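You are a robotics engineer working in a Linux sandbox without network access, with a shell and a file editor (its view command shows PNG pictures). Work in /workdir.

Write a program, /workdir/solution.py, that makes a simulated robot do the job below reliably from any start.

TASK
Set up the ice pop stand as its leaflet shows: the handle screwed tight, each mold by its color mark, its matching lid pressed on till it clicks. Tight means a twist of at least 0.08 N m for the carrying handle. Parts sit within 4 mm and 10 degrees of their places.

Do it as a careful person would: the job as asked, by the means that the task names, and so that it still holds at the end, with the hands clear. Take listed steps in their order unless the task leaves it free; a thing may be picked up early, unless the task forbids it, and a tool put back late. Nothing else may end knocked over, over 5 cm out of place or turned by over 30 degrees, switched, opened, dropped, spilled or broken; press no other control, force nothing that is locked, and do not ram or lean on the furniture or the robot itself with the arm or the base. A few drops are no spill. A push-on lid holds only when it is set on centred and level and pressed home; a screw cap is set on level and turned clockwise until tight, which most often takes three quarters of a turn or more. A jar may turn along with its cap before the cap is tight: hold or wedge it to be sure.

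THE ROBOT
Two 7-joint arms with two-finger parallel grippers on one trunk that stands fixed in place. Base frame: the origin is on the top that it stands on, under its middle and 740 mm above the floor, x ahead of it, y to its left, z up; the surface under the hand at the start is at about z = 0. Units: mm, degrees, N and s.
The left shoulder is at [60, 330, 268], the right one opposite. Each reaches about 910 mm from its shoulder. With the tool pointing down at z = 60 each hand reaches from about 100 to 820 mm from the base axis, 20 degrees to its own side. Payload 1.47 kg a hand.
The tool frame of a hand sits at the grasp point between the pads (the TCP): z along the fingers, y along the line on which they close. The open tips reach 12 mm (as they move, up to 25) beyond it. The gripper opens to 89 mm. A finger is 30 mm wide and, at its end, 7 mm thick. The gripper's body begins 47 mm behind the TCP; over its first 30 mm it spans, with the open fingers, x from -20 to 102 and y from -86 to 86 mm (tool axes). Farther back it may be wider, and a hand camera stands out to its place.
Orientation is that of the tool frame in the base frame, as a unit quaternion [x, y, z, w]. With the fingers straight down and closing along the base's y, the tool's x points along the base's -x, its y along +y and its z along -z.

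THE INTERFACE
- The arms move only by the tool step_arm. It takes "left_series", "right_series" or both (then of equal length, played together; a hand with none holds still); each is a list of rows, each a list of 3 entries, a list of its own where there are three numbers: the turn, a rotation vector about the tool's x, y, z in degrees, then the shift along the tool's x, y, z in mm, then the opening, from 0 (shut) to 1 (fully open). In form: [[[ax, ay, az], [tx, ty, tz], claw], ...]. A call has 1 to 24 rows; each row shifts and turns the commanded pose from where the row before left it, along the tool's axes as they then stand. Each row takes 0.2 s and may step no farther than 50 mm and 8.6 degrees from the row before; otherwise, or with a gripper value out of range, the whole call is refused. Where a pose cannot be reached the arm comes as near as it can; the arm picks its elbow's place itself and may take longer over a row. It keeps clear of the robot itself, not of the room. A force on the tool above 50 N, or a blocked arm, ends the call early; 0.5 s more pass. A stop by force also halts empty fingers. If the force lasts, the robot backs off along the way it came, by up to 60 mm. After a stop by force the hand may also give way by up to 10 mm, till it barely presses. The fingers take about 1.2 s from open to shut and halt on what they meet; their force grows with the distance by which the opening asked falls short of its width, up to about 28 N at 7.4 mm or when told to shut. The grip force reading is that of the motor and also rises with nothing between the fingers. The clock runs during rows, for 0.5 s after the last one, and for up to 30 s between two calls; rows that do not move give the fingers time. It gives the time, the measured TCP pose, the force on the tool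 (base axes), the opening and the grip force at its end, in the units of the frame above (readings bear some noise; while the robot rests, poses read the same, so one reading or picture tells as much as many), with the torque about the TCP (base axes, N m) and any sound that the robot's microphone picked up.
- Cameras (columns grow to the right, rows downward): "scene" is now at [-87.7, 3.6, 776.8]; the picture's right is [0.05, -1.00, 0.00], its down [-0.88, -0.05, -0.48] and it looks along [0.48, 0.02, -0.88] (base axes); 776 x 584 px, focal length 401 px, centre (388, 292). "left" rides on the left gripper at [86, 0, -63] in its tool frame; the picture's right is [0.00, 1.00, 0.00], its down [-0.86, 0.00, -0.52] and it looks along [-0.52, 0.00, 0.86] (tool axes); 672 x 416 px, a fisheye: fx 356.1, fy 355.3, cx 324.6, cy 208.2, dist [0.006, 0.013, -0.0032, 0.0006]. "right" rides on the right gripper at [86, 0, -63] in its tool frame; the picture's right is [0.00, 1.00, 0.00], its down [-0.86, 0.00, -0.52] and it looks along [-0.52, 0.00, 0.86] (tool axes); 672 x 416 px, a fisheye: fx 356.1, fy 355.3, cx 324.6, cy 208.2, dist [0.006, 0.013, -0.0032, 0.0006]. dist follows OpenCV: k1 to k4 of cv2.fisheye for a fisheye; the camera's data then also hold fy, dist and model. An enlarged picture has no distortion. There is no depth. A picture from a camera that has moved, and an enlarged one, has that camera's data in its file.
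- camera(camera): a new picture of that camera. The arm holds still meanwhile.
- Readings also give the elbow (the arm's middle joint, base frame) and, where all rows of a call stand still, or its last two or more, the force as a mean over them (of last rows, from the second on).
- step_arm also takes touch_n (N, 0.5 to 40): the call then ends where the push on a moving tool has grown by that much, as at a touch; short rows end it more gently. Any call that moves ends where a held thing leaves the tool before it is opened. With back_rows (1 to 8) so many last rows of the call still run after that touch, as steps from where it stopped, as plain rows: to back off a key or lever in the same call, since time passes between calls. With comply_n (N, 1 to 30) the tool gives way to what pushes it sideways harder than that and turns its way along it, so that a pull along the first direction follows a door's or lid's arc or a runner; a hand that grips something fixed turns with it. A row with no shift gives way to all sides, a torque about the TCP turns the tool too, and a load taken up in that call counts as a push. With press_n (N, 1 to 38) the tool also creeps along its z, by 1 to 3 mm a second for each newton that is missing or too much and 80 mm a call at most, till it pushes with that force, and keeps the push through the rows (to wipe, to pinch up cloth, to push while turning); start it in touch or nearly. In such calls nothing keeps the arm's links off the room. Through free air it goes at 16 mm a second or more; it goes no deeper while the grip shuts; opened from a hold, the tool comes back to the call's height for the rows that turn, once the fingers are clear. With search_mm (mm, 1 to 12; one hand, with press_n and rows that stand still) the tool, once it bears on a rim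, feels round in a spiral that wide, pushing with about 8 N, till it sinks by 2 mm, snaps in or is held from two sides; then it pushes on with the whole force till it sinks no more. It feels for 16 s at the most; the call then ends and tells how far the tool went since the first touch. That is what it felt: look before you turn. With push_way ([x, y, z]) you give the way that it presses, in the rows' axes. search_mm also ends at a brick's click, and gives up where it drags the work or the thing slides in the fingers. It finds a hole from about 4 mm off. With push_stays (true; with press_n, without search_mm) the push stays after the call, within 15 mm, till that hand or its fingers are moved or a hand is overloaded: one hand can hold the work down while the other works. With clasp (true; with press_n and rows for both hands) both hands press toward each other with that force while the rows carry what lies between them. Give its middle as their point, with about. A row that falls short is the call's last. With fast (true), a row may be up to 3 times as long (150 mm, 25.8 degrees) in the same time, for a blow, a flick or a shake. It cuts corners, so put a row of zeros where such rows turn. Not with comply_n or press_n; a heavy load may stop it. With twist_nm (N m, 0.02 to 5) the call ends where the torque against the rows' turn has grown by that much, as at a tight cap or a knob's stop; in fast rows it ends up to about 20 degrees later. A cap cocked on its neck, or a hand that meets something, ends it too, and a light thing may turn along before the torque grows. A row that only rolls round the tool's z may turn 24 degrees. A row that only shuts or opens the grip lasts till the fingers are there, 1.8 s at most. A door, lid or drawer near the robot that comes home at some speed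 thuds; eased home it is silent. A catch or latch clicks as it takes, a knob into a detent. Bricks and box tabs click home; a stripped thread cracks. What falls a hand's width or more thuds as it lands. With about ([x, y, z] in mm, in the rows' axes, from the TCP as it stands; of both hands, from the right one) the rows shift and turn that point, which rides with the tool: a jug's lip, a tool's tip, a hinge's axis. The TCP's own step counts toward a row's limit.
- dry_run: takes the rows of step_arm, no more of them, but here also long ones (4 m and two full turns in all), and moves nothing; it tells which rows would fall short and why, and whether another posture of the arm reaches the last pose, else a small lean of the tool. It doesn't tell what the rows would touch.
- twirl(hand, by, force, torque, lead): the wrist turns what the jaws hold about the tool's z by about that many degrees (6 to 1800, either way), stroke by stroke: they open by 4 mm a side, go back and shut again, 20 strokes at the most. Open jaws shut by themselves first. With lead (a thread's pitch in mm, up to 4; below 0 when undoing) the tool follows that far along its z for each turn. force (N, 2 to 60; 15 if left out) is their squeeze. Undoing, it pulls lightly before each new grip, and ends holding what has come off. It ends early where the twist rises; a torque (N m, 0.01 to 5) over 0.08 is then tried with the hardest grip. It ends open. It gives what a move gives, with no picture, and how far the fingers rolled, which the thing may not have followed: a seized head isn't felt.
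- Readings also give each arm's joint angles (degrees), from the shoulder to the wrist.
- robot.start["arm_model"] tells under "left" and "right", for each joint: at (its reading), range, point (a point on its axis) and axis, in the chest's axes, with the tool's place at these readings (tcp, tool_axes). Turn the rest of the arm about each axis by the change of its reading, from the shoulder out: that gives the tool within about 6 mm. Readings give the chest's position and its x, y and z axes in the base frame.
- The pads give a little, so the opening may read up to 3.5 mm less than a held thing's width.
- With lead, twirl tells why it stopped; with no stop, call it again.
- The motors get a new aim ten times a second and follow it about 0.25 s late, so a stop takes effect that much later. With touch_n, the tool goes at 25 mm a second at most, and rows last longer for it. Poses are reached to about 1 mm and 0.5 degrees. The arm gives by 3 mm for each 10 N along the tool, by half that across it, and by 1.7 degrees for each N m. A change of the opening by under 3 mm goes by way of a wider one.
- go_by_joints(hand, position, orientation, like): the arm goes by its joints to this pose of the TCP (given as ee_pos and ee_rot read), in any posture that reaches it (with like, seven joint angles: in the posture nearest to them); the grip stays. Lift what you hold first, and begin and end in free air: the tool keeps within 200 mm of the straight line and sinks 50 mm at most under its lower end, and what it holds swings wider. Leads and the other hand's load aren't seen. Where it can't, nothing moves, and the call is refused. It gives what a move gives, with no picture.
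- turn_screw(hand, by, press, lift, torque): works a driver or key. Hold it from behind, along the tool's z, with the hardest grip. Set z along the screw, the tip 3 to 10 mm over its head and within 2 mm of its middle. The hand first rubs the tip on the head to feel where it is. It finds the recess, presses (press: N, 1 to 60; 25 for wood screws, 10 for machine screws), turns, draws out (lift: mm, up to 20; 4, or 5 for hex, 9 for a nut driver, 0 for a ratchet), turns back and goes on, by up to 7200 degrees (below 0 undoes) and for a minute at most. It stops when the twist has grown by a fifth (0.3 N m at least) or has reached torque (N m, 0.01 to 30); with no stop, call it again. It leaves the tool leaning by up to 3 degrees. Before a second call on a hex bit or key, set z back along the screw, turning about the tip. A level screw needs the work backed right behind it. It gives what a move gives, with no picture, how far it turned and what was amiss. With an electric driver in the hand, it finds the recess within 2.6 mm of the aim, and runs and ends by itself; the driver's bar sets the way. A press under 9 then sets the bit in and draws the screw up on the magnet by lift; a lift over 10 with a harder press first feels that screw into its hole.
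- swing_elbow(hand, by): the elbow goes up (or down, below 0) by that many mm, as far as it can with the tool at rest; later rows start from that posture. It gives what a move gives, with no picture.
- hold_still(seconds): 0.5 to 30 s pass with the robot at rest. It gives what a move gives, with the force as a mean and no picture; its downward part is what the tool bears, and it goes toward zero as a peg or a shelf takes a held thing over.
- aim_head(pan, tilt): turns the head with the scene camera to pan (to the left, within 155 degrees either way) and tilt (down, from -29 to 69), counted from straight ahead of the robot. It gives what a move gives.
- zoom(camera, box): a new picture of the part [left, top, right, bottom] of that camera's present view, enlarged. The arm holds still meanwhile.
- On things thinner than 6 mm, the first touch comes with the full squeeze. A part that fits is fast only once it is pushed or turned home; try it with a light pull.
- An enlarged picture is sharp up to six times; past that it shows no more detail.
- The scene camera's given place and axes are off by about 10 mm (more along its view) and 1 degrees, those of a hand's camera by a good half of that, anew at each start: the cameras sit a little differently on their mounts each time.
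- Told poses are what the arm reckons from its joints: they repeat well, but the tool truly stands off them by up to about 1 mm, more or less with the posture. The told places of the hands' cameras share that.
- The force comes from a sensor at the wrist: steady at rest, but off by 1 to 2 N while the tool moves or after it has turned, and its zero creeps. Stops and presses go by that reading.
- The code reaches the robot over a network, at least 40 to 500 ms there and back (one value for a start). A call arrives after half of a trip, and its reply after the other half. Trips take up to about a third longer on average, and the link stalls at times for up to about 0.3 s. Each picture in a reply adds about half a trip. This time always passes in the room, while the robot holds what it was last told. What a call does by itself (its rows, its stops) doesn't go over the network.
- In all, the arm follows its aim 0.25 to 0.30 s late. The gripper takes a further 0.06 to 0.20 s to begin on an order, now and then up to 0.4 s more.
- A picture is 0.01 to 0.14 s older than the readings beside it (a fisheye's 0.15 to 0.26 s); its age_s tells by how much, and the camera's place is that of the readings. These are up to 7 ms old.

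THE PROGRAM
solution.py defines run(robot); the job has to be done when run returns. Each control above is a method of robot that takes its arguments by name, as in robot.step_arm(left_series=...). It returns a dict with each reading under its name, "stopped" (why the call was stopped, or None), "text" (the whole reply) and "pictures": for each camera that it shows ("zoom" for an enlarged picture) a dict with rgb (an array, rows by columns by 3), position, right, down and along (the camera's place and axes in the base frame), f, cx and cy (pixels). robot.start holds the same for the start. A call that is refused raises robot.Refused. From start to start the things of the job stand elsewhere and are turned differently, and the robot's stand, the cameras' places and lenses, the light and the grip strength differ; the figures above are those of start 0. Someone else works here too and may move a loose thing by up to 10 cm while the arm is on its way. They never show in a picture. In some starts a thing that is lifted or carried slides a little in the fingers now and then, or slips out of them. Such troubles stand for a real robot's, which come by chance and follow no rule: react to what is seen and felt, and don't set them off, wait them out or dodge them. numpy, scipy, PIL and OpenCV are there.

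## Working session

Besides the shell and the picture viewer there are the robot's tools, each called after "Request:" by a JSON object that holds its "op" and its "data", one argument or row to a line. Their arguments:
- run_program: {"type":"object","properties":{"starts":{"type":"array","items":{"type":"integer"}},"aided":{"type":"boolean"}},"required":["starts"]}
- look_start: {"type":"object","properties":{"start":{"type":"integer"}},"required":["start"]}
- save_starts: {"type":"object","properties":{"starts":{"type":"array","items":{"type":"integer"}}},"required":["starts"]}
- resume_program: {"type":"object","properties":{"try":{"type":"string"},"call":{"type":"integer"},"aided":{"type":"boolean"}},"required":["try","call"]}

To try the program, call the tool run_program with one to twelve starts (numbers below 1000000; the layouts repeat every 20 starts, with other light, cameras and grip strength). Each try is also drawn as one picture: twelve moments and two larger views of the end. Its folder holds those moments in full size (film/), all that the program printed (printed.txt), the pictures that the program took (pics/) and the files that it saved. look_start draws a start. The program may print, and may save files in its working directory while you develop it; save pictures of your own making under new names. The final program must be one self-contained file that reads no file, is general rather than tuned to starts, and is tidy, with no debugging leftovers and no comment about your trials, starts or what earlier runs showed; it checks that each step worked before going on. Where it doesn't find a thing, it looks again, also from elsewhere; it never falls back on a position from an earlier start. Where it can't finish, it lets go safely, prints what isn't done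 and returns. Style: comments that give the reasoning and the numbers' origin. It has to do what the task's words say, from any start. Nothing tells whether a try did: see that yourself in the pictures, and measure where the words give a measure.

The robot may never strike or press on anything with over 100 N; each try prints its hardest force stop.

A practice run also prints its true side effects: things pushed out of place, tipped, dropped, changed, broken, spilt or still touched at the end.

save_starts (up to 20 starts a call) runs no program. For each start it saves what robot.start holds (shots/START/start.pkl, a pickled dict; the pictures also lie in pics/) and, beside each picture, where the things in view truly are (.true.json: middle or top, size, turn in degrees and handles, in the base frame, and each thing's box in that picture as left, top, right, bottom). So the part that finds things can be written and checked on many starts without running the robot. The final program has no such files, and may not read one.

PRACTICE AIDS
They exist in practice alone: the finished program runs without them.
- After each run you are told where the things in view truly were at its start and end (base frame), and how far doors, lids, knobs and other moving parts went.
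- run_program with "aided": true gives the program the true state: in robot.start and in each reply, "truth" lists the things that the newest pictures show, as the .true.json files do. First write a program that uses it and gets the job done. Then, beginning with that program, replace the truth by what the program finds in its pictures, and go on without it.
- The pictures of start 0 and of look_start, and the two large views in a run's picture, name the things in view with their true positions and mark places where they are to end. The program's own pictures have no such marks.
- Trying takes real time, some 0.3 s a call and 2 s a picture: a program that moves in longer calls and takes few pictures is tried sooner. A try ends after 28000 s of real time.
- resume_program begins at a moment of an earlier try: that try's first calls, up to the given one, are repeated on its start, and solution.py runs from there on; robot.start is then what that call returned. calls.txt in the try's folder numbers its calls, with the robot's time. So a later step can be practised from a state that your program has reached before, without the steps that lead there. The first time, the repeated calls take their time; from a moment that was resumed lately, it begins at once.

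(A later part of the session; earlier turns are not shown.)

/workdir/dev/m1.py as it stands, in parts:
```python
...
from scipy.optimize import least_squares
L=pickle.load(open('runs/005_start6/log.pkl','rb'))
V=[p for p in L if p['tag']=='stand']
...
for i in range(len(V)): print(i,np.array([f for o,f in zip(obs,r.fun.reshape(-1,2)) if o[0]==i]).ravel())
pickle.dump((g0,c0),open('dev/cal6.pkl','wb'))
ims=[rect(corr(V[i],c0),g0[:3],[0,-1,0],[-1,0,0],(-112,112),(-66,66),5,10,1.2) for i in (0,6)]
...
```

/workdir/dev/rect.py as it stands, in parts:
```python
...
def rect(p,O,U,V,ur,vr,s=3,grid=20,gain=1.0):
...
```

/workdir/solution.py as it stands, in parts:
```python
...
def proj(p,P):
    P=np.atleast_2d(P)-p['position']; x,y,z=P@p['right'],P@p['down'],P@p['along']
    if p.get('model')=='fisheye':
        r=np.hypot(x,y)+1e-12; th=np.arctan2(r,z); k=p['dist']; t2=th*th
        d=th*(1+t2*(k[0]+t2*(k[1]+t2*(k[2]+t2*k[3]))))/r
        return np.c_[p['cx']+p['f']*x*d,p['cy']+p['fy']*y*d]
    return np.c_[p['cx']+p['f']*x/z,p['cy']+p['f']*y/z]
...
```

```bash
mkdir -p /workdir/src && cd /workdir
cat > src/10_geometry.py <<'E'
import itertools

import cv2
import numpy as np
from scipy.optimize import least_squares, linear_sum_assignment
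from scipy.spatial.transform import Rotation

# ---------------------------------------------------------------------------
# Poses: 4 x 4 matrices; mm and degrees throughout
# ---------------------------------------------------------------------------


def shift(x=0.0, y=0.0, z=0.0):
    pose = np.eye(4)
    pose[:3, 3] = x, y, z
    return pose


def turn(x=0.0, y=0.0, z=0.0):
    """A turn by the rotation vector (x, y, z)."""
    pose = np.eye(4)
    pose[:3, :3] = cv2.Rodrigues(np.radians([x, y, z]))[0]
    return pose


def inverse(pose):
    return np.linalg.inv(pose)


def carry(pose, points):
    """Points given in a pose's own frame, in the frame that the pose is given in."""
    return np.asarray(points, float) @ pose[:3, :3].T + pose[:3, 3]


def rotation_vector(matrix):
    return Rotation.from_matrix(matrix[:3, :3]).as_rotvec(degrees=True)


def nudge(pose, change, pivot=None):
    """The pose shifted by change[:3] and turned by change[3:] about a pivot, in the outer axes."""
    pivot = pose[:3, 3] if pivot is None else pivot
    return shift(*(pivot + change[:3])) @ turn(*change[3:]) @ shift(*-pivot) @ pose


def heading(pose):
    """How far a pose is turned about the vertical, read off its y axis."""
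    return np.degrees(np.arctan2(-pose[0, 1], pose[1, 1]))


def angle_between(a, b):
    return np.degrees(np.arctan2(np.linalg.norm(np.cross(a, b)), np.dot(a, b)))


def distance(a, b):
    return np.linalg.norm(a[:3, 3] - b[:3, 3])


def pointing_down(yaw=0.0, lean=0.0):
    """The tool from above. At yaw 0 its camera is on the -x side; it leans toward the camera."""
    return turn(z=yaw) @ turn(y=180.0 - lean)


E
cat > src/20_shapes.py <<'E'
# ---------------------------------------------------------------------------
# The parts, measured in close-up pictures. Each has z up as it is fitted, y along its width
# and x across it; a shape is a list of convex pieces, each given by its corner points.
# ---------------------------------------------------------------------------

LEAFLET_ORDER = ("yellow", "blue", "pink", "purple", "black", "green")

STAND_TOP = 37.0        # the stand's frame is in the middle of its top face
SLOT_DEPTH = 29.5
STUD_HEIGHT = 12.0
SEATS = [(row, column) for row in (1, -1) for column in (-1, 0, 1)]
SEAT_PITCH = 66.0
SLOT_ROW = 32.0
MARK_ROW = 50.5
MOLD_LENGTH = 85.0      # a mold's frame is in the middle of its rim
STICK_LENGTH = 62.0     # a lid's frame is under its plate
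PLUG_LENGTH = 6.0
TAB_TOP = 44.0
HANDLE_LENGTH = 143.0   # the handle's frame is in the mouth of its socket
BOARD_TOP = 10.0
RACK_TOP = 80.0


def piece(*levels):
    """A convex piece through rounded rectangles, each (z, size in x, size in y, corner radius)."""
    points = []
    for z, size_x, size_y, radius in levels:
        for quarter, (sx, sy) in enumerate(((1, 1), (-1, 1), (-1, -1), (1, -1))):
            for angle in np.radians(90.0 * quarter + np.linspace(0, 90, 7 if radius else 1)):
                points.append((sx * (size_x / 2 - radius) + radius * np.cos(angle),
                               sy * (size_y / 2 - radius) + radius * np.sin(angle), z))
    return np.array(points)


def turned_piece(*levels):
    """A round convex piece through circles, each (z, diameter)."""
    return piece(*[(z, size, size, size / 2) for z, size in levels])


SHAPES = {
    "stand": [piece((0, 9, 34, 0)) + (row * MARK_ROW, column * SEAT_PITCH, 0) for row, column in SEATS],
    "mold": [piece((0, 24, 46, 7), (-83, 20, 40, 6), (-MOLD_LENGTH, 17, 37, 5))],
    "lid": [piece((0, 28, 50, 1), (1.3, 30, 52, 1.5), (2.7, 30, 52, 1.5), (4, 28, 50, 1)),
            piece((4, 10, 22, 2), (42, 10, 22, 2), (43.4, 8.8, 20.8, 1.5), (TAB_TOP, 6, 18, 1)),
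            piece((0, 17.5, 35, 0), (-4, 17.5, 35, 0), (-PLUG_LENGTH, 13.5, 31, 0)),
            piece((-PLUG_LENGTH, 3, 11, 0), (-59, 3, 11, 0), (-STICK_LENGTH, 1.5, 6, 0))],
    "handle": [turned_piece((0, 16), (14, 16), (15, 14)),
               turned_piece((15, 12), (116, 12)),
               turned_piece((115, 20), (119, 32), (137, 32), (HANDLE_LENGTH, 24))],
}


E
cat > src/30_vision.py <<'E'
# ---------------------------------------------------------------------------
# Vision: a known shape is searched for by the contrast along its outline, then fitted to edges
# ---------------------------------------------------------------------------

# Hue and saturation after white balance. Wood and grey are there to compete with the parts.
TINTS = {"yellow": (47, 0.88), "blue": (227, 0.72), "pink": (333, 0.58), "purple": (268, 0.61),
         "green": (133, 0.61), "wood": (34, 0.53), "shaded wood": (29, 0.66), "grey": (0, 0.0)}
DARK = 0.36             # black parts show about 0.23 of white, shaded white 0.5 and more


def white_of(rgb):
    """A camera's colour for white: the bright, pale, unclipped pixels (table, stand, wall)."""
    pixels = rgb[::3, ::3].reshape(-1, 3).astype(np.float32)
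    top = pixels.max(1)
    pale = pixels[(pixels.min(1) > 0.55 * top) & (top < 250)]
    return np.median(pale[pale.sum(1) >= np.percentile(pale.sum(1), 60)], 0)


def sample(image, uv):
    """Interpolated values of an image at an array (rows, columns, 2) of pixel positions."""
    return cv2.remap(image, uv.astype(np.float32) - 0.5, None, cv2.INTER_LINEAR,
                     borderMode=cv2.BORDER_REPLICATE)


class View:
    """A picture with its camera. The mount is the frame in which the camera's error is constant."""

    def __init__(self, picture, mount, white, error=np.zeros(6)):
        self.picture, self.mount = picture, mount
        self.image = cv2.GaussianBlur(picture["rgb"].astype(np.float32) / white, (0, 0), 0.7)
        self.hidden = np.zeros(self.image.shape[:2], np.uint8)
        self.maps = {}
        self.correct(error)

    def correct(self, error):
        """Put the camera where it truly is: off its told place by a shift and a turn."""
        told = np.array([self.picture[axis] for axis in ("right", "down", "along")])
        self.origin = self.picture["position"] + self.mount @ error[:3]
        self.axes = told @ turn(*(self.mount @ error[3:]))[:3, :3].T

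    def project(self, points):
        lens = self.picture
        x, y, z = np.moveaxis((points - self.origin) @ self.axes.T, -1, 0)
        if lens.get("model") == "fisheye":
            radius = np.hypot(x, y) + 1e-9
            angle = np.arctan2(radius, z)
            scale = angle * np.polyval([*lens["dist"][::-1], 1.0], angle ** 2) / radius
        else:
            scale = 1.0 / np.maximum(z, 1.0)
        return np.stack([lens["cx"] + lens["f"] * x * scale,
                         lens["cy"] + lens.get("fy", lens["f"]) * y * scale], -1)

    def slopes(self, points):
        """Pixels per mm that each point moves along the base's axes: (points, 2, 3)."""
        here = self.project(points)
        return np.stack([self.project(points + 0.1 * axis) - here for axis in np.eye(3)], -1) / 0.1

    def pixels_per_mm(self, point):
        return self.picture["f"] / np.linalg.norm(point - self.origin)

    def shows(self, uv, border=4):
        """Which pixel positions are in the picture and not hidden."""
        rows, columns = self.hidden.shape
        u, v = np.moveaxis(uv, -1, 0)
        inside = (u > border) & (u < columns - border) & (v > border) & (v < rows - border)
        return inside & (self.hidden[np.clip(v, 0, rows - 1).astype(int),
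                                     np.clip(u, 0, columns - 1).astype(int)] == 0)

    def hide(self, pieces, margin=4):
        """Leave out what these convex pieces (base frame) cover, with a margin in pixels."""
        for points in pieces:
            if ((points - self.origin) @ self.axes[2]).min() > 5:
                hull = cv2.convexHull(np.round(self.project(points)).astype(np.int32))
                cv2.fillConvexPoly(self.hidden, hull, 1)
                cv2.polylines(self.hidden, [hull], True, 1, 2 * margin + 1)

    def likeness(self, colour, blur=0.0):
        """For each pixel, from 0 to 1, how much it is of this colour; "any" is any of the six."""
        if not self.maps:
            hue, saturation, value = cv2.split(cv2.cvtColor(self.image, cv2.COLOR_RGB2HSV))
            # The darkest pixels are mostly grain, so their tint counts for less.
            tint = saturation * value / (value + 0.02) * np.exp(1j * np.radians(hue))
            votes = {name: np.exp(-np.abs(tint - s * np.exp(1j * np.radians(h))) ** 2 / 0.04)
                     for name, (h, s) in TINTS.items()}
            votes["black"] = votes["grey"] / (1 + np.exp(np.minimum((value - DARK) / 0.04, 30)))
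            total = sum(votes[name] for name in TINTS) + 1e-9
            for name in LEAFLET_ORDER:
                self.maps[name, 0.0] = (votes[name] / total).astype(np.float32)
            self.maps["any", 0.0] = sum(self.maps[name, 0.0] for name in LEAFLET_ORDER)
        blur = round(float(blur), 1)
        if (colour, blur) not in self.maps:
            sharp = self.image if colour is None else self.maps[colour, 0.0]
            self.maps[colour, blur] = cv2.GaussianBlur(sharp, (0, 0), blur) if blur else sharp
        return self.maps[colour, blur]


def outline(view, shape, pose, spacing, floor=-np.inf):
    """Points on a shape's silhouette above a floor, with their pixels and outward normals."""
    pieces = [carry(pose, points) for points in shape]
    # Hulls are taken in a flat picture aimed at the shape, where straight edges stay straight.
    ahead = np.concatenate(pieces).mean(0) - view.origin
    ahead /= np.linalg.norm(ahead)
    side = np.cross(view.axes[1], ahead)
    basis = np.array([side, np.cross(ahead, side), ahead])

    def flatten(points):
        x = (points - view.origin) @ basis.T
        return view.picture["f"] * x[:, :2] / np.maximum(x[:, 2:], 1.0)

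    hulls = []
    for points in pieces:
        ring = cv2.convexHull(flatten(points).astype(np.float32), returnPoints=False).ravel()
        hulls.append(points[np.append(ring, ring[0])])
    rims = [flatten(hull) for hull in hulls]
    all_points, all_ways = [], []
    for own, (hull, rim) in enumerate(zip(hulls, rims)):
        run = np.append(0, np.cumsum(np.linalg.norm(np.diff(rim, axis=0), axis=1)))
        at = np.arange(spacing / 2, run[-1], spacing)
        points = np.stack([np.interp(at, run, hull[:, i]) for i in range(3)], 1)
        ways = np.diff(hull, axis=0)[np.searchsorted(run, at, "right") - 1]
        keep = points[:, 2] > floor
        for other in rims[:own] + rims[own + 1:]:
            edge = np.diff(other, axis=0)
            off = flatten(points)[:, None] - other[:-1]
            depth = (edge[:, 0] * off[..., 1] - edge[:, 1] * off[..., 0]) / (np.hypot(*edge.T) + 1e-9)
            keep &= depth.min(1) < -1.5
        all_points.append(points[keep])
        all_ways.append(ways[keep])
    points, ways = np.concatenate(all_points), np.concatenate(all_ways)
    uv = view.project(points)
    along = view.project(points + 0.1 * ways / np.linalg.norm(ways, axis=1)[:, None]) - uv
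    normals = np.stack([along[:, 1], -along[:, 0]], 1) / (np.hypot(*along.T)[:, None] + 1e-12)
    return points, uv, normals


def contrast(view, shape, colour, pose, offsets, step, floor):
    """How well the outline parts the shape from its ground, for each of many small shifts."""
    scale = view.pixels_per_mm(pose[:3, 3])
    points, uv, normals = outline(view, shape, pose, 4.0 * scale, floor)
    if not len(points):
        return np.zeros(len(offsets))
    uv = uv + np.einsum("pij,oj->opi", view.slopes(points), offsets)
    reach = max(1.5, 0.6 * step * scale)
    image = view.likeness(colour, 0.5 * round(reach))
    across = sample(image, uv - reach * normals) - sample(image, uv + reach * normals)
    if colour is None:
        # White and steel have no colour of their own: any clean edge along the outline counts,
        # however faint, but print and wood grain, which also change along it, do not.
        way = 1.5 * reach * normals[:, ::-1] * (1, -1)
        along = np.linalg.norm(sample(image, uv - way) - sample(image, uv + way), axis=2)
        across = np.linalg.norm(across, axis=2)
        across = (across - along) / (across + along + 0.04)
    seen = view.shows(uv)
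    # A mostly hidden outline must not win on the strength of a few points.
    return (across * seen).sum(1) / np.maximum(seen.sum(1), 0.7 * len(points))


def search(views, shape, colour, seeds, radius, step, floor=-np.inf, rise=0.0):
    """Slide each seed pose about by up to radius (and rise in z): (score, pose), best first."""
    flat = np.arange(-(radius // step), radius // step + 1) * step
    upright = np.arange(-(rise // step), rise // step + 1) * step
    offsets = np.array(list(itertools.product(flat, flat, upright)))
    found = []
    for seed in seeds:
        score = np.mean([contrast(view, shape, colour, seed, offsets, step, floor) for view in views], 0)
        found.append((float(score.max()), shift(*offsets[score.argmax()]) @ seed))
    return sorted(found, key=lambda item: -item[0])


def edges(view, shape, colour, pose, reach, floor=-np.inf):
    """The picture's edges within reach (pixels) of the outline.

    Gives the outline's points, normals and matched pixels, and how clear each match is (0 to 1).
    """
    points, uv, normals = outline(view, shape, pose, 3.0, floor)
    seen = view.shows(uv)
    points, uv, normals = points[seen], uv[seen], normals[seen]
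    if not len(points):
        return points, normals, uv, np.zeros(0)
    reach = int(np.ceil(reach))
    offsets = np.arange(-reach - 3, reach + 4)
    lines = uv[:, None] + offsets[:, None] * normals[:, None]
    way = 1.5 * normals[:, None, ::-1] * (1, -1)
    profile = np.mean([sample(view.image, lines + side * way) for side in (-1, 0, 1)], 0)
    rise = np.linalg.norm(profile[:, 2:] - profile[:, :-2], axis=2)
    before, here, after = rise[:, 1:-3], rise[:, 2:-2], rise[:, 3:-1]
    clear = here / (here + 0.04) * (here >= before) * (here > after)
    if colour is not None:
        like = sample(view.likeness(colour), lines)
        inside, outside = np.maximum(like[:, :-6], like[:, 1:-5]), np.minimum(like[:, 6:], like[:, 5:-1])
        clear *= np.clip(1.5 * (inside - outside), 0, 1)
    best = (clear * np.exp(-0.5 * (offsets[3:-3] / (reach + 1.0)) ** 2)).argmax(1)
    at = np.arange(len(points)), best
    bend = np.minimum(before[at] - 2 * here[at] + after[at], -1e-6)
    offset = best - reach + np.clip(0.5 * (before[at] - after[at]) / bend, -0.5, 0.5)
    return points, normals, uv + offset[:, None] * normals, clear[at]


def fit(views, shape, colour, pose, spread, reach=5.0, floor=-np.inf, pivot=(0, 0, 0)):
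    """Fit a pose to the edges in the views: (support, pose).

    spread tells how far the pose may be off (mm along and degrees about the base's axes, round
    the pivot in the shape's frame); reach, how far off (mm) edges are looked for at first.
    The support is the share of the outline in view that ends up on a clear edge.
    """
    change, guess, pivot = np.zeros(6), pose, carry(pose, pivot)
    stiffness = np.diag(1.0 / np.square(spread))
    support = 0.0
    for share in (1.0, 1.0, 0.7, 0.5, 0.35, 0.25, 0.0, 0.0, 0.0):
        matrix, pull, hits = stiffness.copy(), -stiffness @ change, []
        for view in views:
            pixels = max(2.0, share * reach * view.pixels_per_mm(pivot))
            points, normals, found, clear = edges(view, shape, colour, pose, pixels, floor)
            if not len(points):
                continue
            miss = ((found - view.project(points)) * normals).sum(1)
            slope = np.einsum("pi,pij->pj", normals, view.slopes(points))
            slope = np.hstack([slope, np.radians(np.cross(points - pivot - change[:3], slope))])
            # Neighbouring points err together, so each counts as if good to 2 pixels only.
            weight = clear / (1 + (miss / (0.4 * pixels)) ** 2) / 4.0
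            matrix += slope.T @ (weight[:, None] * slope)
            pull += slope.T @ (weight * miss)
            hits.append((np.abs(miss) < 1.5) & (clear > 0.3))
        if sum(map(len, hits)) < 15:
            return 0.0, guess
        change += np.linalg.solve(matrix, pull)
        pose = nudge(guess, change, pivot)
        support = float(np.concatenate(hits).mean())
    return support, pose


def patches(view, colour, height, area, count):
    """Middles of the largest patches of a colour, taken to lie at a height, within an area."""
    step = 4.0
    x, y = np.meshgrid(np.arange(*area[0], step), np.arange(*area[1], step), indexing="ij")
    points = np.stack([x, y, np.full_like(x, height)], -1)
    uv = view.project(points)
    amount = cv2.GaussianBlur(sample(view.likeness(colour, 1.0), uv) * view.shows(uv), (0, 0), 10 / step)
    found = []
    while len(found) < count and amount.max() > 0.25:
        found.append(points[np.unravel_index(amount.argmax(), amount.shape)])
        amount[np.linalg.norm(points - found[-1], axis=2) < 40] = 0
    return found


E
cat > dev/build.sh <<'E'
#!/bin/bash
cd /workdir; cat src/*.py "$@" > solution.py; cat src/*.py > dev/sol.py; python3 -m py_compile solution.py
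E
chmod +x dev/build.sh; dev/build.sh
cat > dev/t1.py <<'E'
import sys,pickle,json,time; sys.path.insert(0,'/workdir/dev')
from sol import *
np.set_printoptions(precision=2, suppress=True, linewidth=200)
def draw(view,shape,pose,im=None,s=2,floor=-np.inf,col=(0,255,0)):
    if im is None:
        im=view.picture['rgb'][:,:,::-1].copy(); im[view.hidden>0]//=2; im[view.hidden>0,0]+=60
        im=cv2.resize(im,None,fx=s,fy=s,interpolation=cv2.INTER_CUBIC)
    _,uv,n=outline(view,shape,pose,3.0,floor)
    for u in uv: cv2.circle(im,tuple(np.round((u*s-0.5)*8).astype(int)),4,col,-1,cv2.LINE_AA,3)
    return im
def crop(view,shape,pose,im,s=2,m=25):
    uv=view.project(carry(pose,np.concatenate(shape))); a=np.maximum(uv.min(0)-m,0)*s; b=(uv.max(0)+m)*s
    return im[int(a[1]):max(int(b[1]),int(a[1])+5),int(a[0]):max(int(b[0]),int(a[0])+5)]
def sheet(ims,cols,name,h=None):
    ims=[i if i.size else np.zeros((9,9,3),np.uint8) for i in ims]
    if h: ims=[cv2.resize(i,None,fx=h/max(i.shape[:2]),fy=h/max(i.shape[:2]),interpolation=cv2.INTER_AREA) for i in ims]
    H=max(i.shape[0] for i in ims); w=max(i.shape[1] for i in ims)
    rows=-(-len(ims)//cols); out=np.zeros((rows*H,cols*w,3),np.uint8)
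    for k,i in enumerate(ims): out[k//cols*H:k//cols*H+i.shape[0],k%cols*w:k%cols*w+i.shape[1]]=i
    cv2.imwrite(name,out)
E
cat > dev/t2.py <<'E'
from t1 import *
L=pickle.load(open('runs/005_start6/log.pkl','rb')); g0,c0=pickle.load(open('dev/cal6.pkl','rb'))
w=white_of(L[0]['rgb']); print(w)
V=[View(p,p['right_T'][:3,:3],w,c0) for p in L]
S=[v for v in V if v.picture['tag']=='stand']
stand=shift(303,-7,37)
for v in S:
    t=time.time(); s,P=fit([v],SHAPES['stand'],'any',stand,[10,10,10,3,3,3]); print(round(s,2),P[:3,3],rotation_vector(P),round(time.time()-t,2))
def cal(free):
    err=c0.copy(); x=np.r_[303,-7,37,0,err,66,50.5,34,9,1,1,np.zeros(3*len(S))]
    base=[dict(v.picture) for v in S]
    def shape(x): return [piece((0,x[13],x[12],0))+(r*x[11],c*x[10],0) for r,c in SEATS]
    def setup(x):
        for i,(v,b) in enumerate(zip(S,base)):
            v.picture=dict(b); v.picture['f']=b['f']*x[14]; v.picture['fy']=b['fy']*x[14]; v.picture['dist']=b['dist']+[x[15]-1,0,0,0]; v.correct(x[4:10]); v.origin=v.origin+x[16+3*i:19+3*i]
        return shift(*x[:3])@turn(z=x[3])
    for it in range(4):
        P=setup(x); M=[]
        for v in S:
            pts,n,f,c=edges(v,shape(x),'any',P,3); q=carry(inverse(P),pts); r=np.sign(q[:,0]); k=np.round(q[:,1]/66)
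            M.append((r,k,(q[:,0]-r*x[11])/x[13],(q[:,1]-k*x[10])/x[12],n,f,c))
        def res(x):
            P=setup(x); out=[]
            for v,(r,k,a,b,n,f,c) in zip(S,M):
                q=np.c_[r*x[11]+a*x[13],k*x[10]+b*x[12],0*a]; out.append(((v.project(carry(P,q))-f)*n).sum(1)*(c>0.3))
            return np.r_[np.concatenate(out),x[16:]/0.5,(x[14:16]-1)*free,(x[2]-37)*0.01]
        r=least_squares(res,x,loss='cauchy',f_scale=0.7); x=r.x
    print(x[:4],x[4:10],x[10:14],x[14:16]*100,np.std(r.fun)); print(x[16:].reshape(-1,3).T)
    for v,b in zip(S,base): v.picture=b
    return x
x=cal(1e4); cal(10)
pickle.dump(x[4:10],open('dev/cal6b.pkl','wb'))
E
cd /workdir && python3 dev/t2.py
```

```text
[203. 173. 135.]
0.92 [302.8   -6.92  39.44] [ 0.22 -0.17 -0.15] 0.14
0.95 [302.16  -6.57  39.83] [ 0.26 -0.18  0.1 ] 0.09
0.93 [303.13  -7.04  39.25] [-0.06 -0.4  -0.04] 0.09
0.95 [303.37  -5.49  38.52] [-0.07 -0.12  0.07] 0.09
0.74 [302.95  -6.51  39.06] [-0.04  0.57 -0.35] 0.09
0.93 [302.12  -7.5   38.96] [-0.23  0.45 -0.04] 0.09
0.93 [302.88  -7.58  39.23] [-0.33 -0.01 -0.17] 0.09
0.95 [302.83  -6.36  38.66] [-0.13  0.01 -0.03] 0.09
[302.75  -6.99  37.77  -0.31] [-5.61 -1.53  2.65  0.01 -0.19  0.15] [67.3  51.59 34.56  8.56] [100. 100.] 0.25016601819330564
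[[ 0.26 -0.07 -0.03 -0.24 -0.04  0.22 -0.16  0.12]
 [ 0.29 -0.07 -0.01 -0.8  -0.75 -0.05  0.22  0.07]
 [ 0.   -0.37  0.19  0.85 -0.16  1.06 -0.1   0.02]]
[302.76  -7.02  37.95  -0.3 ] [-5.76 -1.57  2.17  0.01 -0.13  0.14] [67.64 51.88 34.71  8.6 ] [ 99.42 101.17] 0.24840255502230194
[[ 0.23 -0.08 -0.02 -0.24 -0.07  0.24 -0.11  0.12]
 [ 0.27 -0.1  -0.02 -0.83 -0.79 -0.07  0.25  0.11]
 [-0.04 -0.33  0.15  0.89 -0.11  0.96 -0.12  0.05]]
```

```bash
cd /workdir && cat > dev/t3.py <<'E'
from t1 import *
from PIL import Image
p=json.load(open('runs/002_start0/pics/007_zoom.json')); p={k:np.array(v) if isinstance(v,list) else v for k,v in p.items()}
p['rgb']=np.array(Image.open('runs/002_start0/pics/007_zoom.png'))[:,:,:3]
v=View(p,np.eye(3),white_of(p['rgb']))
r=search([v],SHAPES['stand'],'any',[shift(240,-3,37)@turn(z=-4)],30,2); print(r[0][0],r[0][1][:3,3])
s,P=fit([v],SHAPES['stand'],'any',r[0][1],[20,20,30,2,2,3]); print(s,P[:3,3],rotation_vector(P))
def prof(y0,y1,x0,x1,z,axis):
    y=np.arange(y0,y1,.1); x=np.arange(x0,x1,.1); X,Y=np.meshgrid(x,y,indexing='ij')
    I=sample(v.image,v.project(carry(P,np.stack([X,Y,0*X+z],-1)))).mean(axis).mean(-1); g=np.gradient(I); t=(y if axis==0 else x)
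    k=[i for i in range(1,len(g)-1) if abs(g[i])>abs(g[i-1]) and abs(g[i])>=abs(g[i+1]) and abs(g[i])>0.003]
    print([(round(float(t[i]),1),int(g[i]*1000)) for i in k])
print('top y');prof(-112,112,-58+12,-58+13,0,0)
print('slots y');prof(-112,112,-26,-23,0,0)
print('marks y');prof(-112,112,-52,-49,0,0)
print('x');prof(-10,10,-70,70,0,1)
print('x');prof(90,98,-70,70,0,1)
print('plate y');prof(-115,115,-59.7,-59,-34.5,0)
import rect
q=dict(p); q['cx']-=.5;q['cy']-=.5
a=rect.rect(q,carry(P,[0,0,-35]),-P[:3,1],-P[:3,0],(-115,-85),(40,70),20,5); b=rect.rect(q,carry(P,[0,0,-35]),-P[:3,1],-P[:3,0],(85,115),(40,70),20,5)
sheet([a,b],2,'pics/a.png')
E
python3 dev/t3.py
```

```text
0.4504197741311694 [264.  -3.  37.]
0.9899396378269618 [260.24  -2.44  43.35] [-0.02 -1.41 -4.92]
top y
[(-107.9, 3), (-103.6, -3), (-102.7, 52), (-83.7, 4), (-83.1, -20), (-82.1, 3), (-81.4, 5), (-80.7, 3), (-80.1, -5), (-79.5, 4), (-78.7, 5), (-78.2, 4), (-77.5, -13), (-76.8, 6), (-76.3, 4), (-75.5, 4), (-75.2, -4), (-74.9, -10), (-74.3, 5), (-73.2, 6), (-72.6, -10), (-71.9, 3), (-71.2, 5), (-70.7, 3), (-70.0, -5), (-69.3, 3), (-69.0, -3), (-68.5, 3), (-68.0, 6), (-67.3, -11), (-66.8, 5), (-65.6, 6), (-65.3, 4), (-65.0, -10), (-64.4, 4), (-63.6, 4), (-63.1, 6), (-62.8, 5), (-62.4, -9), (-61.7, 4), (-61.0, 4), (-60.4, 4), (-59.8, -5), (-58.4, 5), (-57.7, 4), (-57.1, -13), (-56.5, 7), (-55.5, 6), (-54.8, -12), (-54.1, 5), (-53.6, 4), (-53.4, 3), (-52.8, 6), (-52.5, 3), (-52.2, -11), (-50.8, 5), (-50.3, 3), (-49.5, -13), (-48.9, 27), (-16.9, -20), (-16.5, 6), (-16.2, -3), (-15.9, -15), (-15.6, 4), (-15.3, 8), (-14.1, 8), (-13.5, -13), (-12.8, 5), (-12.6, -3), (-12.3, 7), (-12.0, 5), (-11.5, 7), (-10.9, -13), (-10.5, -5), (-10.3, 5), (-10.0, -3), (-9.5, 5), (-9.0, 5), (-8.3, -14), (-7.7, 7), (-6.9, 7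), (-6.5, 4), (-6.2, 6), (-5.5, -13), (-5.3, 5), (-4.9, 7), (-4.6, -4), (-4.0, 8), (-3.6, 6), (-3.3, -12), (-2.7, 3), (-2.2, -3), (-1.9, 7), (-1.4, 3), (-1.2, 4), (-0.8, -4), (-0.5, -6), (0.1, 4), (0.4, -4), (0.6, 5), (1.0, 4), (1.4, 6), (1.7, -6), (2.1, -15), (2.7, 8), (3.0, -5), (3.6, 6), (4.0, 8), (4.7, -14), (5.3, 8), (5.8, -4), (6.5, 8), (7.1, -13), (7.7, 4), (8.0, -4), (8.6, 5), (9.0, 6), (9.7, -7), (10.1, -5), (10.3, 4), (11.1, 7), (11.6, 4), (12.3, -15), (12.9, 8), (13.4, -6), (14.1, 10), (14.7, -13), (15.1, -7), (15.4, 5), (15.7, -3), (15.9, 3), (16.2, 6), (17.0, 30), (48.7, -8), (49.0, -22), (50.0, 5), (50.8, 4), (51.5, -4), (52.7, 4), (53.5, 3), (53.8, -6), (54.1, -10), (54.4, 4), (54.8, 6), (55.7, 6), (56.1, 4), (56.4, -9), (57.1, 3), (57.9, 4), (58.4, 5), (58.8, 4), (59.1, -6), (59.4, -4), (60.6, 4), (61.1, 3), (61.8, -8), (62.4, 5), (63.2, 4), (63.7, 3), (64.4, -8), (65.1, 4), (66.3, 6), (66.9, -9), (67.6, 3), (68.2, 5), (68.6, 3), (68.9, 3), (69.3, -3), (69.7, -4), (70.3, 3), (70.8, 6), (71.3, 3), (71.6, 3), (72.3, -9), (72.6, 3), (73.0, 4), (73.5, 5), (74.9, -8), (75.3, 5), (75.6, 3), (75.9, -3), (76.6, 6), (77.0, 3), (77.3, -8), (77.7, -3), (78.0, 3), (78.5, 3), (78.8, 3), (79.3, 4), (80.0, -5), (80.7, 3), (81.2, 4), (81.5, 3), (82.0, 4), (82.3, -5), (83.0, 26), (102.6, -46), (103.3, 3), (104.9, 3), (105.3, 3), (105.6, 4)]
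slots y
[(-105.2, -3), (-104.5, 8), (-102.6, 45), (-87.9, -70), (-86.6, -16), (-85.8, 4), (-44.1, 83), (-21.9, -67), (-20.7, 5), (-19.8, 3), (-19.4, 3), (20.8, 9), (21.8, 78), (44.1, -91), (44.9, 5), (86.3, 7), (87.7, 69), (102.5, -48)]
marks y
[(-104.0, -3), (-102.7, 45), (-83.8, 8), (-83.1, -101), (-82.3, 6), (-49.7, -8), (-49.0, 105), (-48.2, -6), (-17.8, 6), (-17.0, -136), (-16.2, 6), (16.2, -5), (17.0, 129), (17.8, -6), (47.2, -3), (48.2, 3), (48.9, -85), (49.7, 3), (83.0, 96), (102.5, -43), (103.4, 3)]
x
[(-69.6, -55), (-68.3, -9), (-66.7, 5), (-65.9, -40), (-65.1, 16), (-64.2, -22), (-63.4, 15), (-62.5, -19), (-61.7, 53), (-58.2, 27), (-56.9, -10), (-55.9, 6), (-55.1, -127), (-54.3, 5), (-46.7, -5), (-45.9, 131), (-44.9, -29), (-44.2, 6), (-33.7, -6), (-31.8, -71), (-31.0, 8), (-22.0, 5), (-20.5, 62), (-19.2, -9), (-5.5, -3), (-3.6, -5), (-3.1, -3), (-2.1, -3), (-1.6, -3), (0.8, -7), (2.4, 7), (3.2, 3), (8.5, 6), (19.4, -34), (27.4, -3), (29.7, -61), (31.1, 8), (41.8, 4), (43.4, 56), (44.7, -7), (45.9, -90), (46.7, 7), (54.3, -6), (55.1, 88), (56.0, -6), (57.2, -42), (67.1, -3), (69.7, -17)]
x
[(-69.6, -43), (-68.2, 14), (-58.2, 26), (-57.0, -8), (57.2, -39), (59.0, -3), (60.5, -6), (62.4, -21), (66.6, 12), (67.2, 12), (68.7, -3)]
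plate y
[(-107.2, -3), (-106.8, -3), (-105.2, -15), (-104.8, -12), (-7.5, 3), (-7.3, 3), (5.8, -3), (104.8, 14), (105.2, 9), (105.6, 3), (107.1, 4)]
```

View /workdir/pics/a.png

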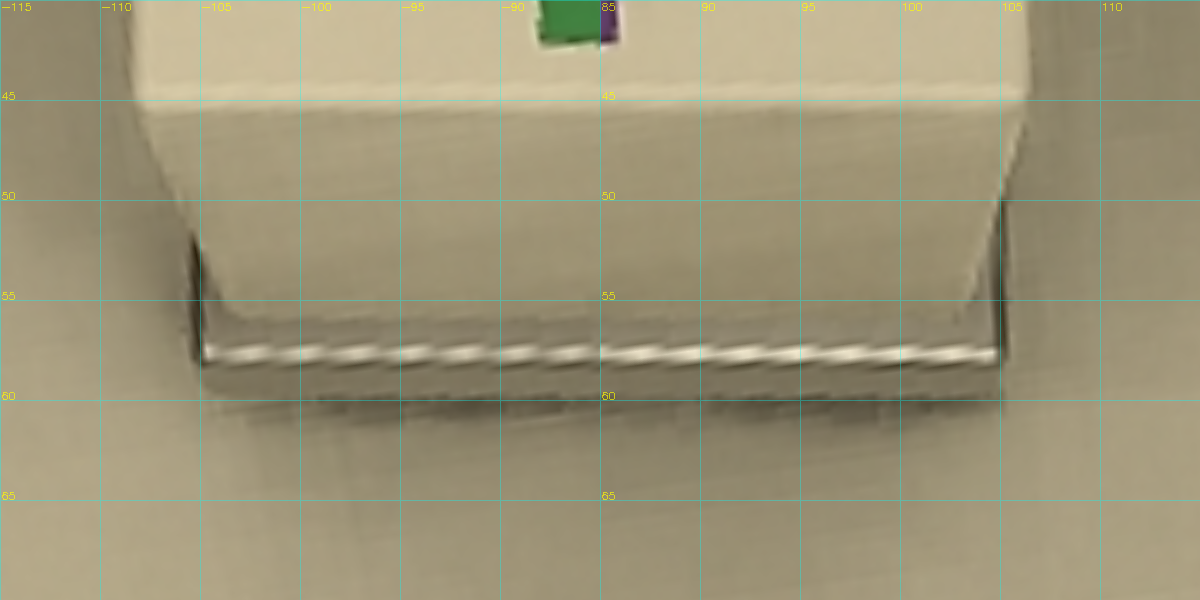

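```bash
cd /workdir && ls && wc -l src/* dev/*.py
```

```text
__pycache__
dev
dump.py
pics
runs
shots
solution.py
src
start0
   62 src/10_geometry.py
   52 src/20_shapes.py
  245 src/30_vision.py
   23 dev/c1.py
   29 dev/e1.py
   17 dev/e2.py
   32 dev/e3.py
   43 dev/e4.py
   32 dev/e5.py
   16 dev/e6.py
   39 dev/m1.py
   12 dev/m2.py
   23 dev/rect.py
  359 dev/sol.py
   20 dev/t1.py
   32 dev/t2.py
   22 dev/t3.py
   98 dev/xlib.py
 1156 total
```

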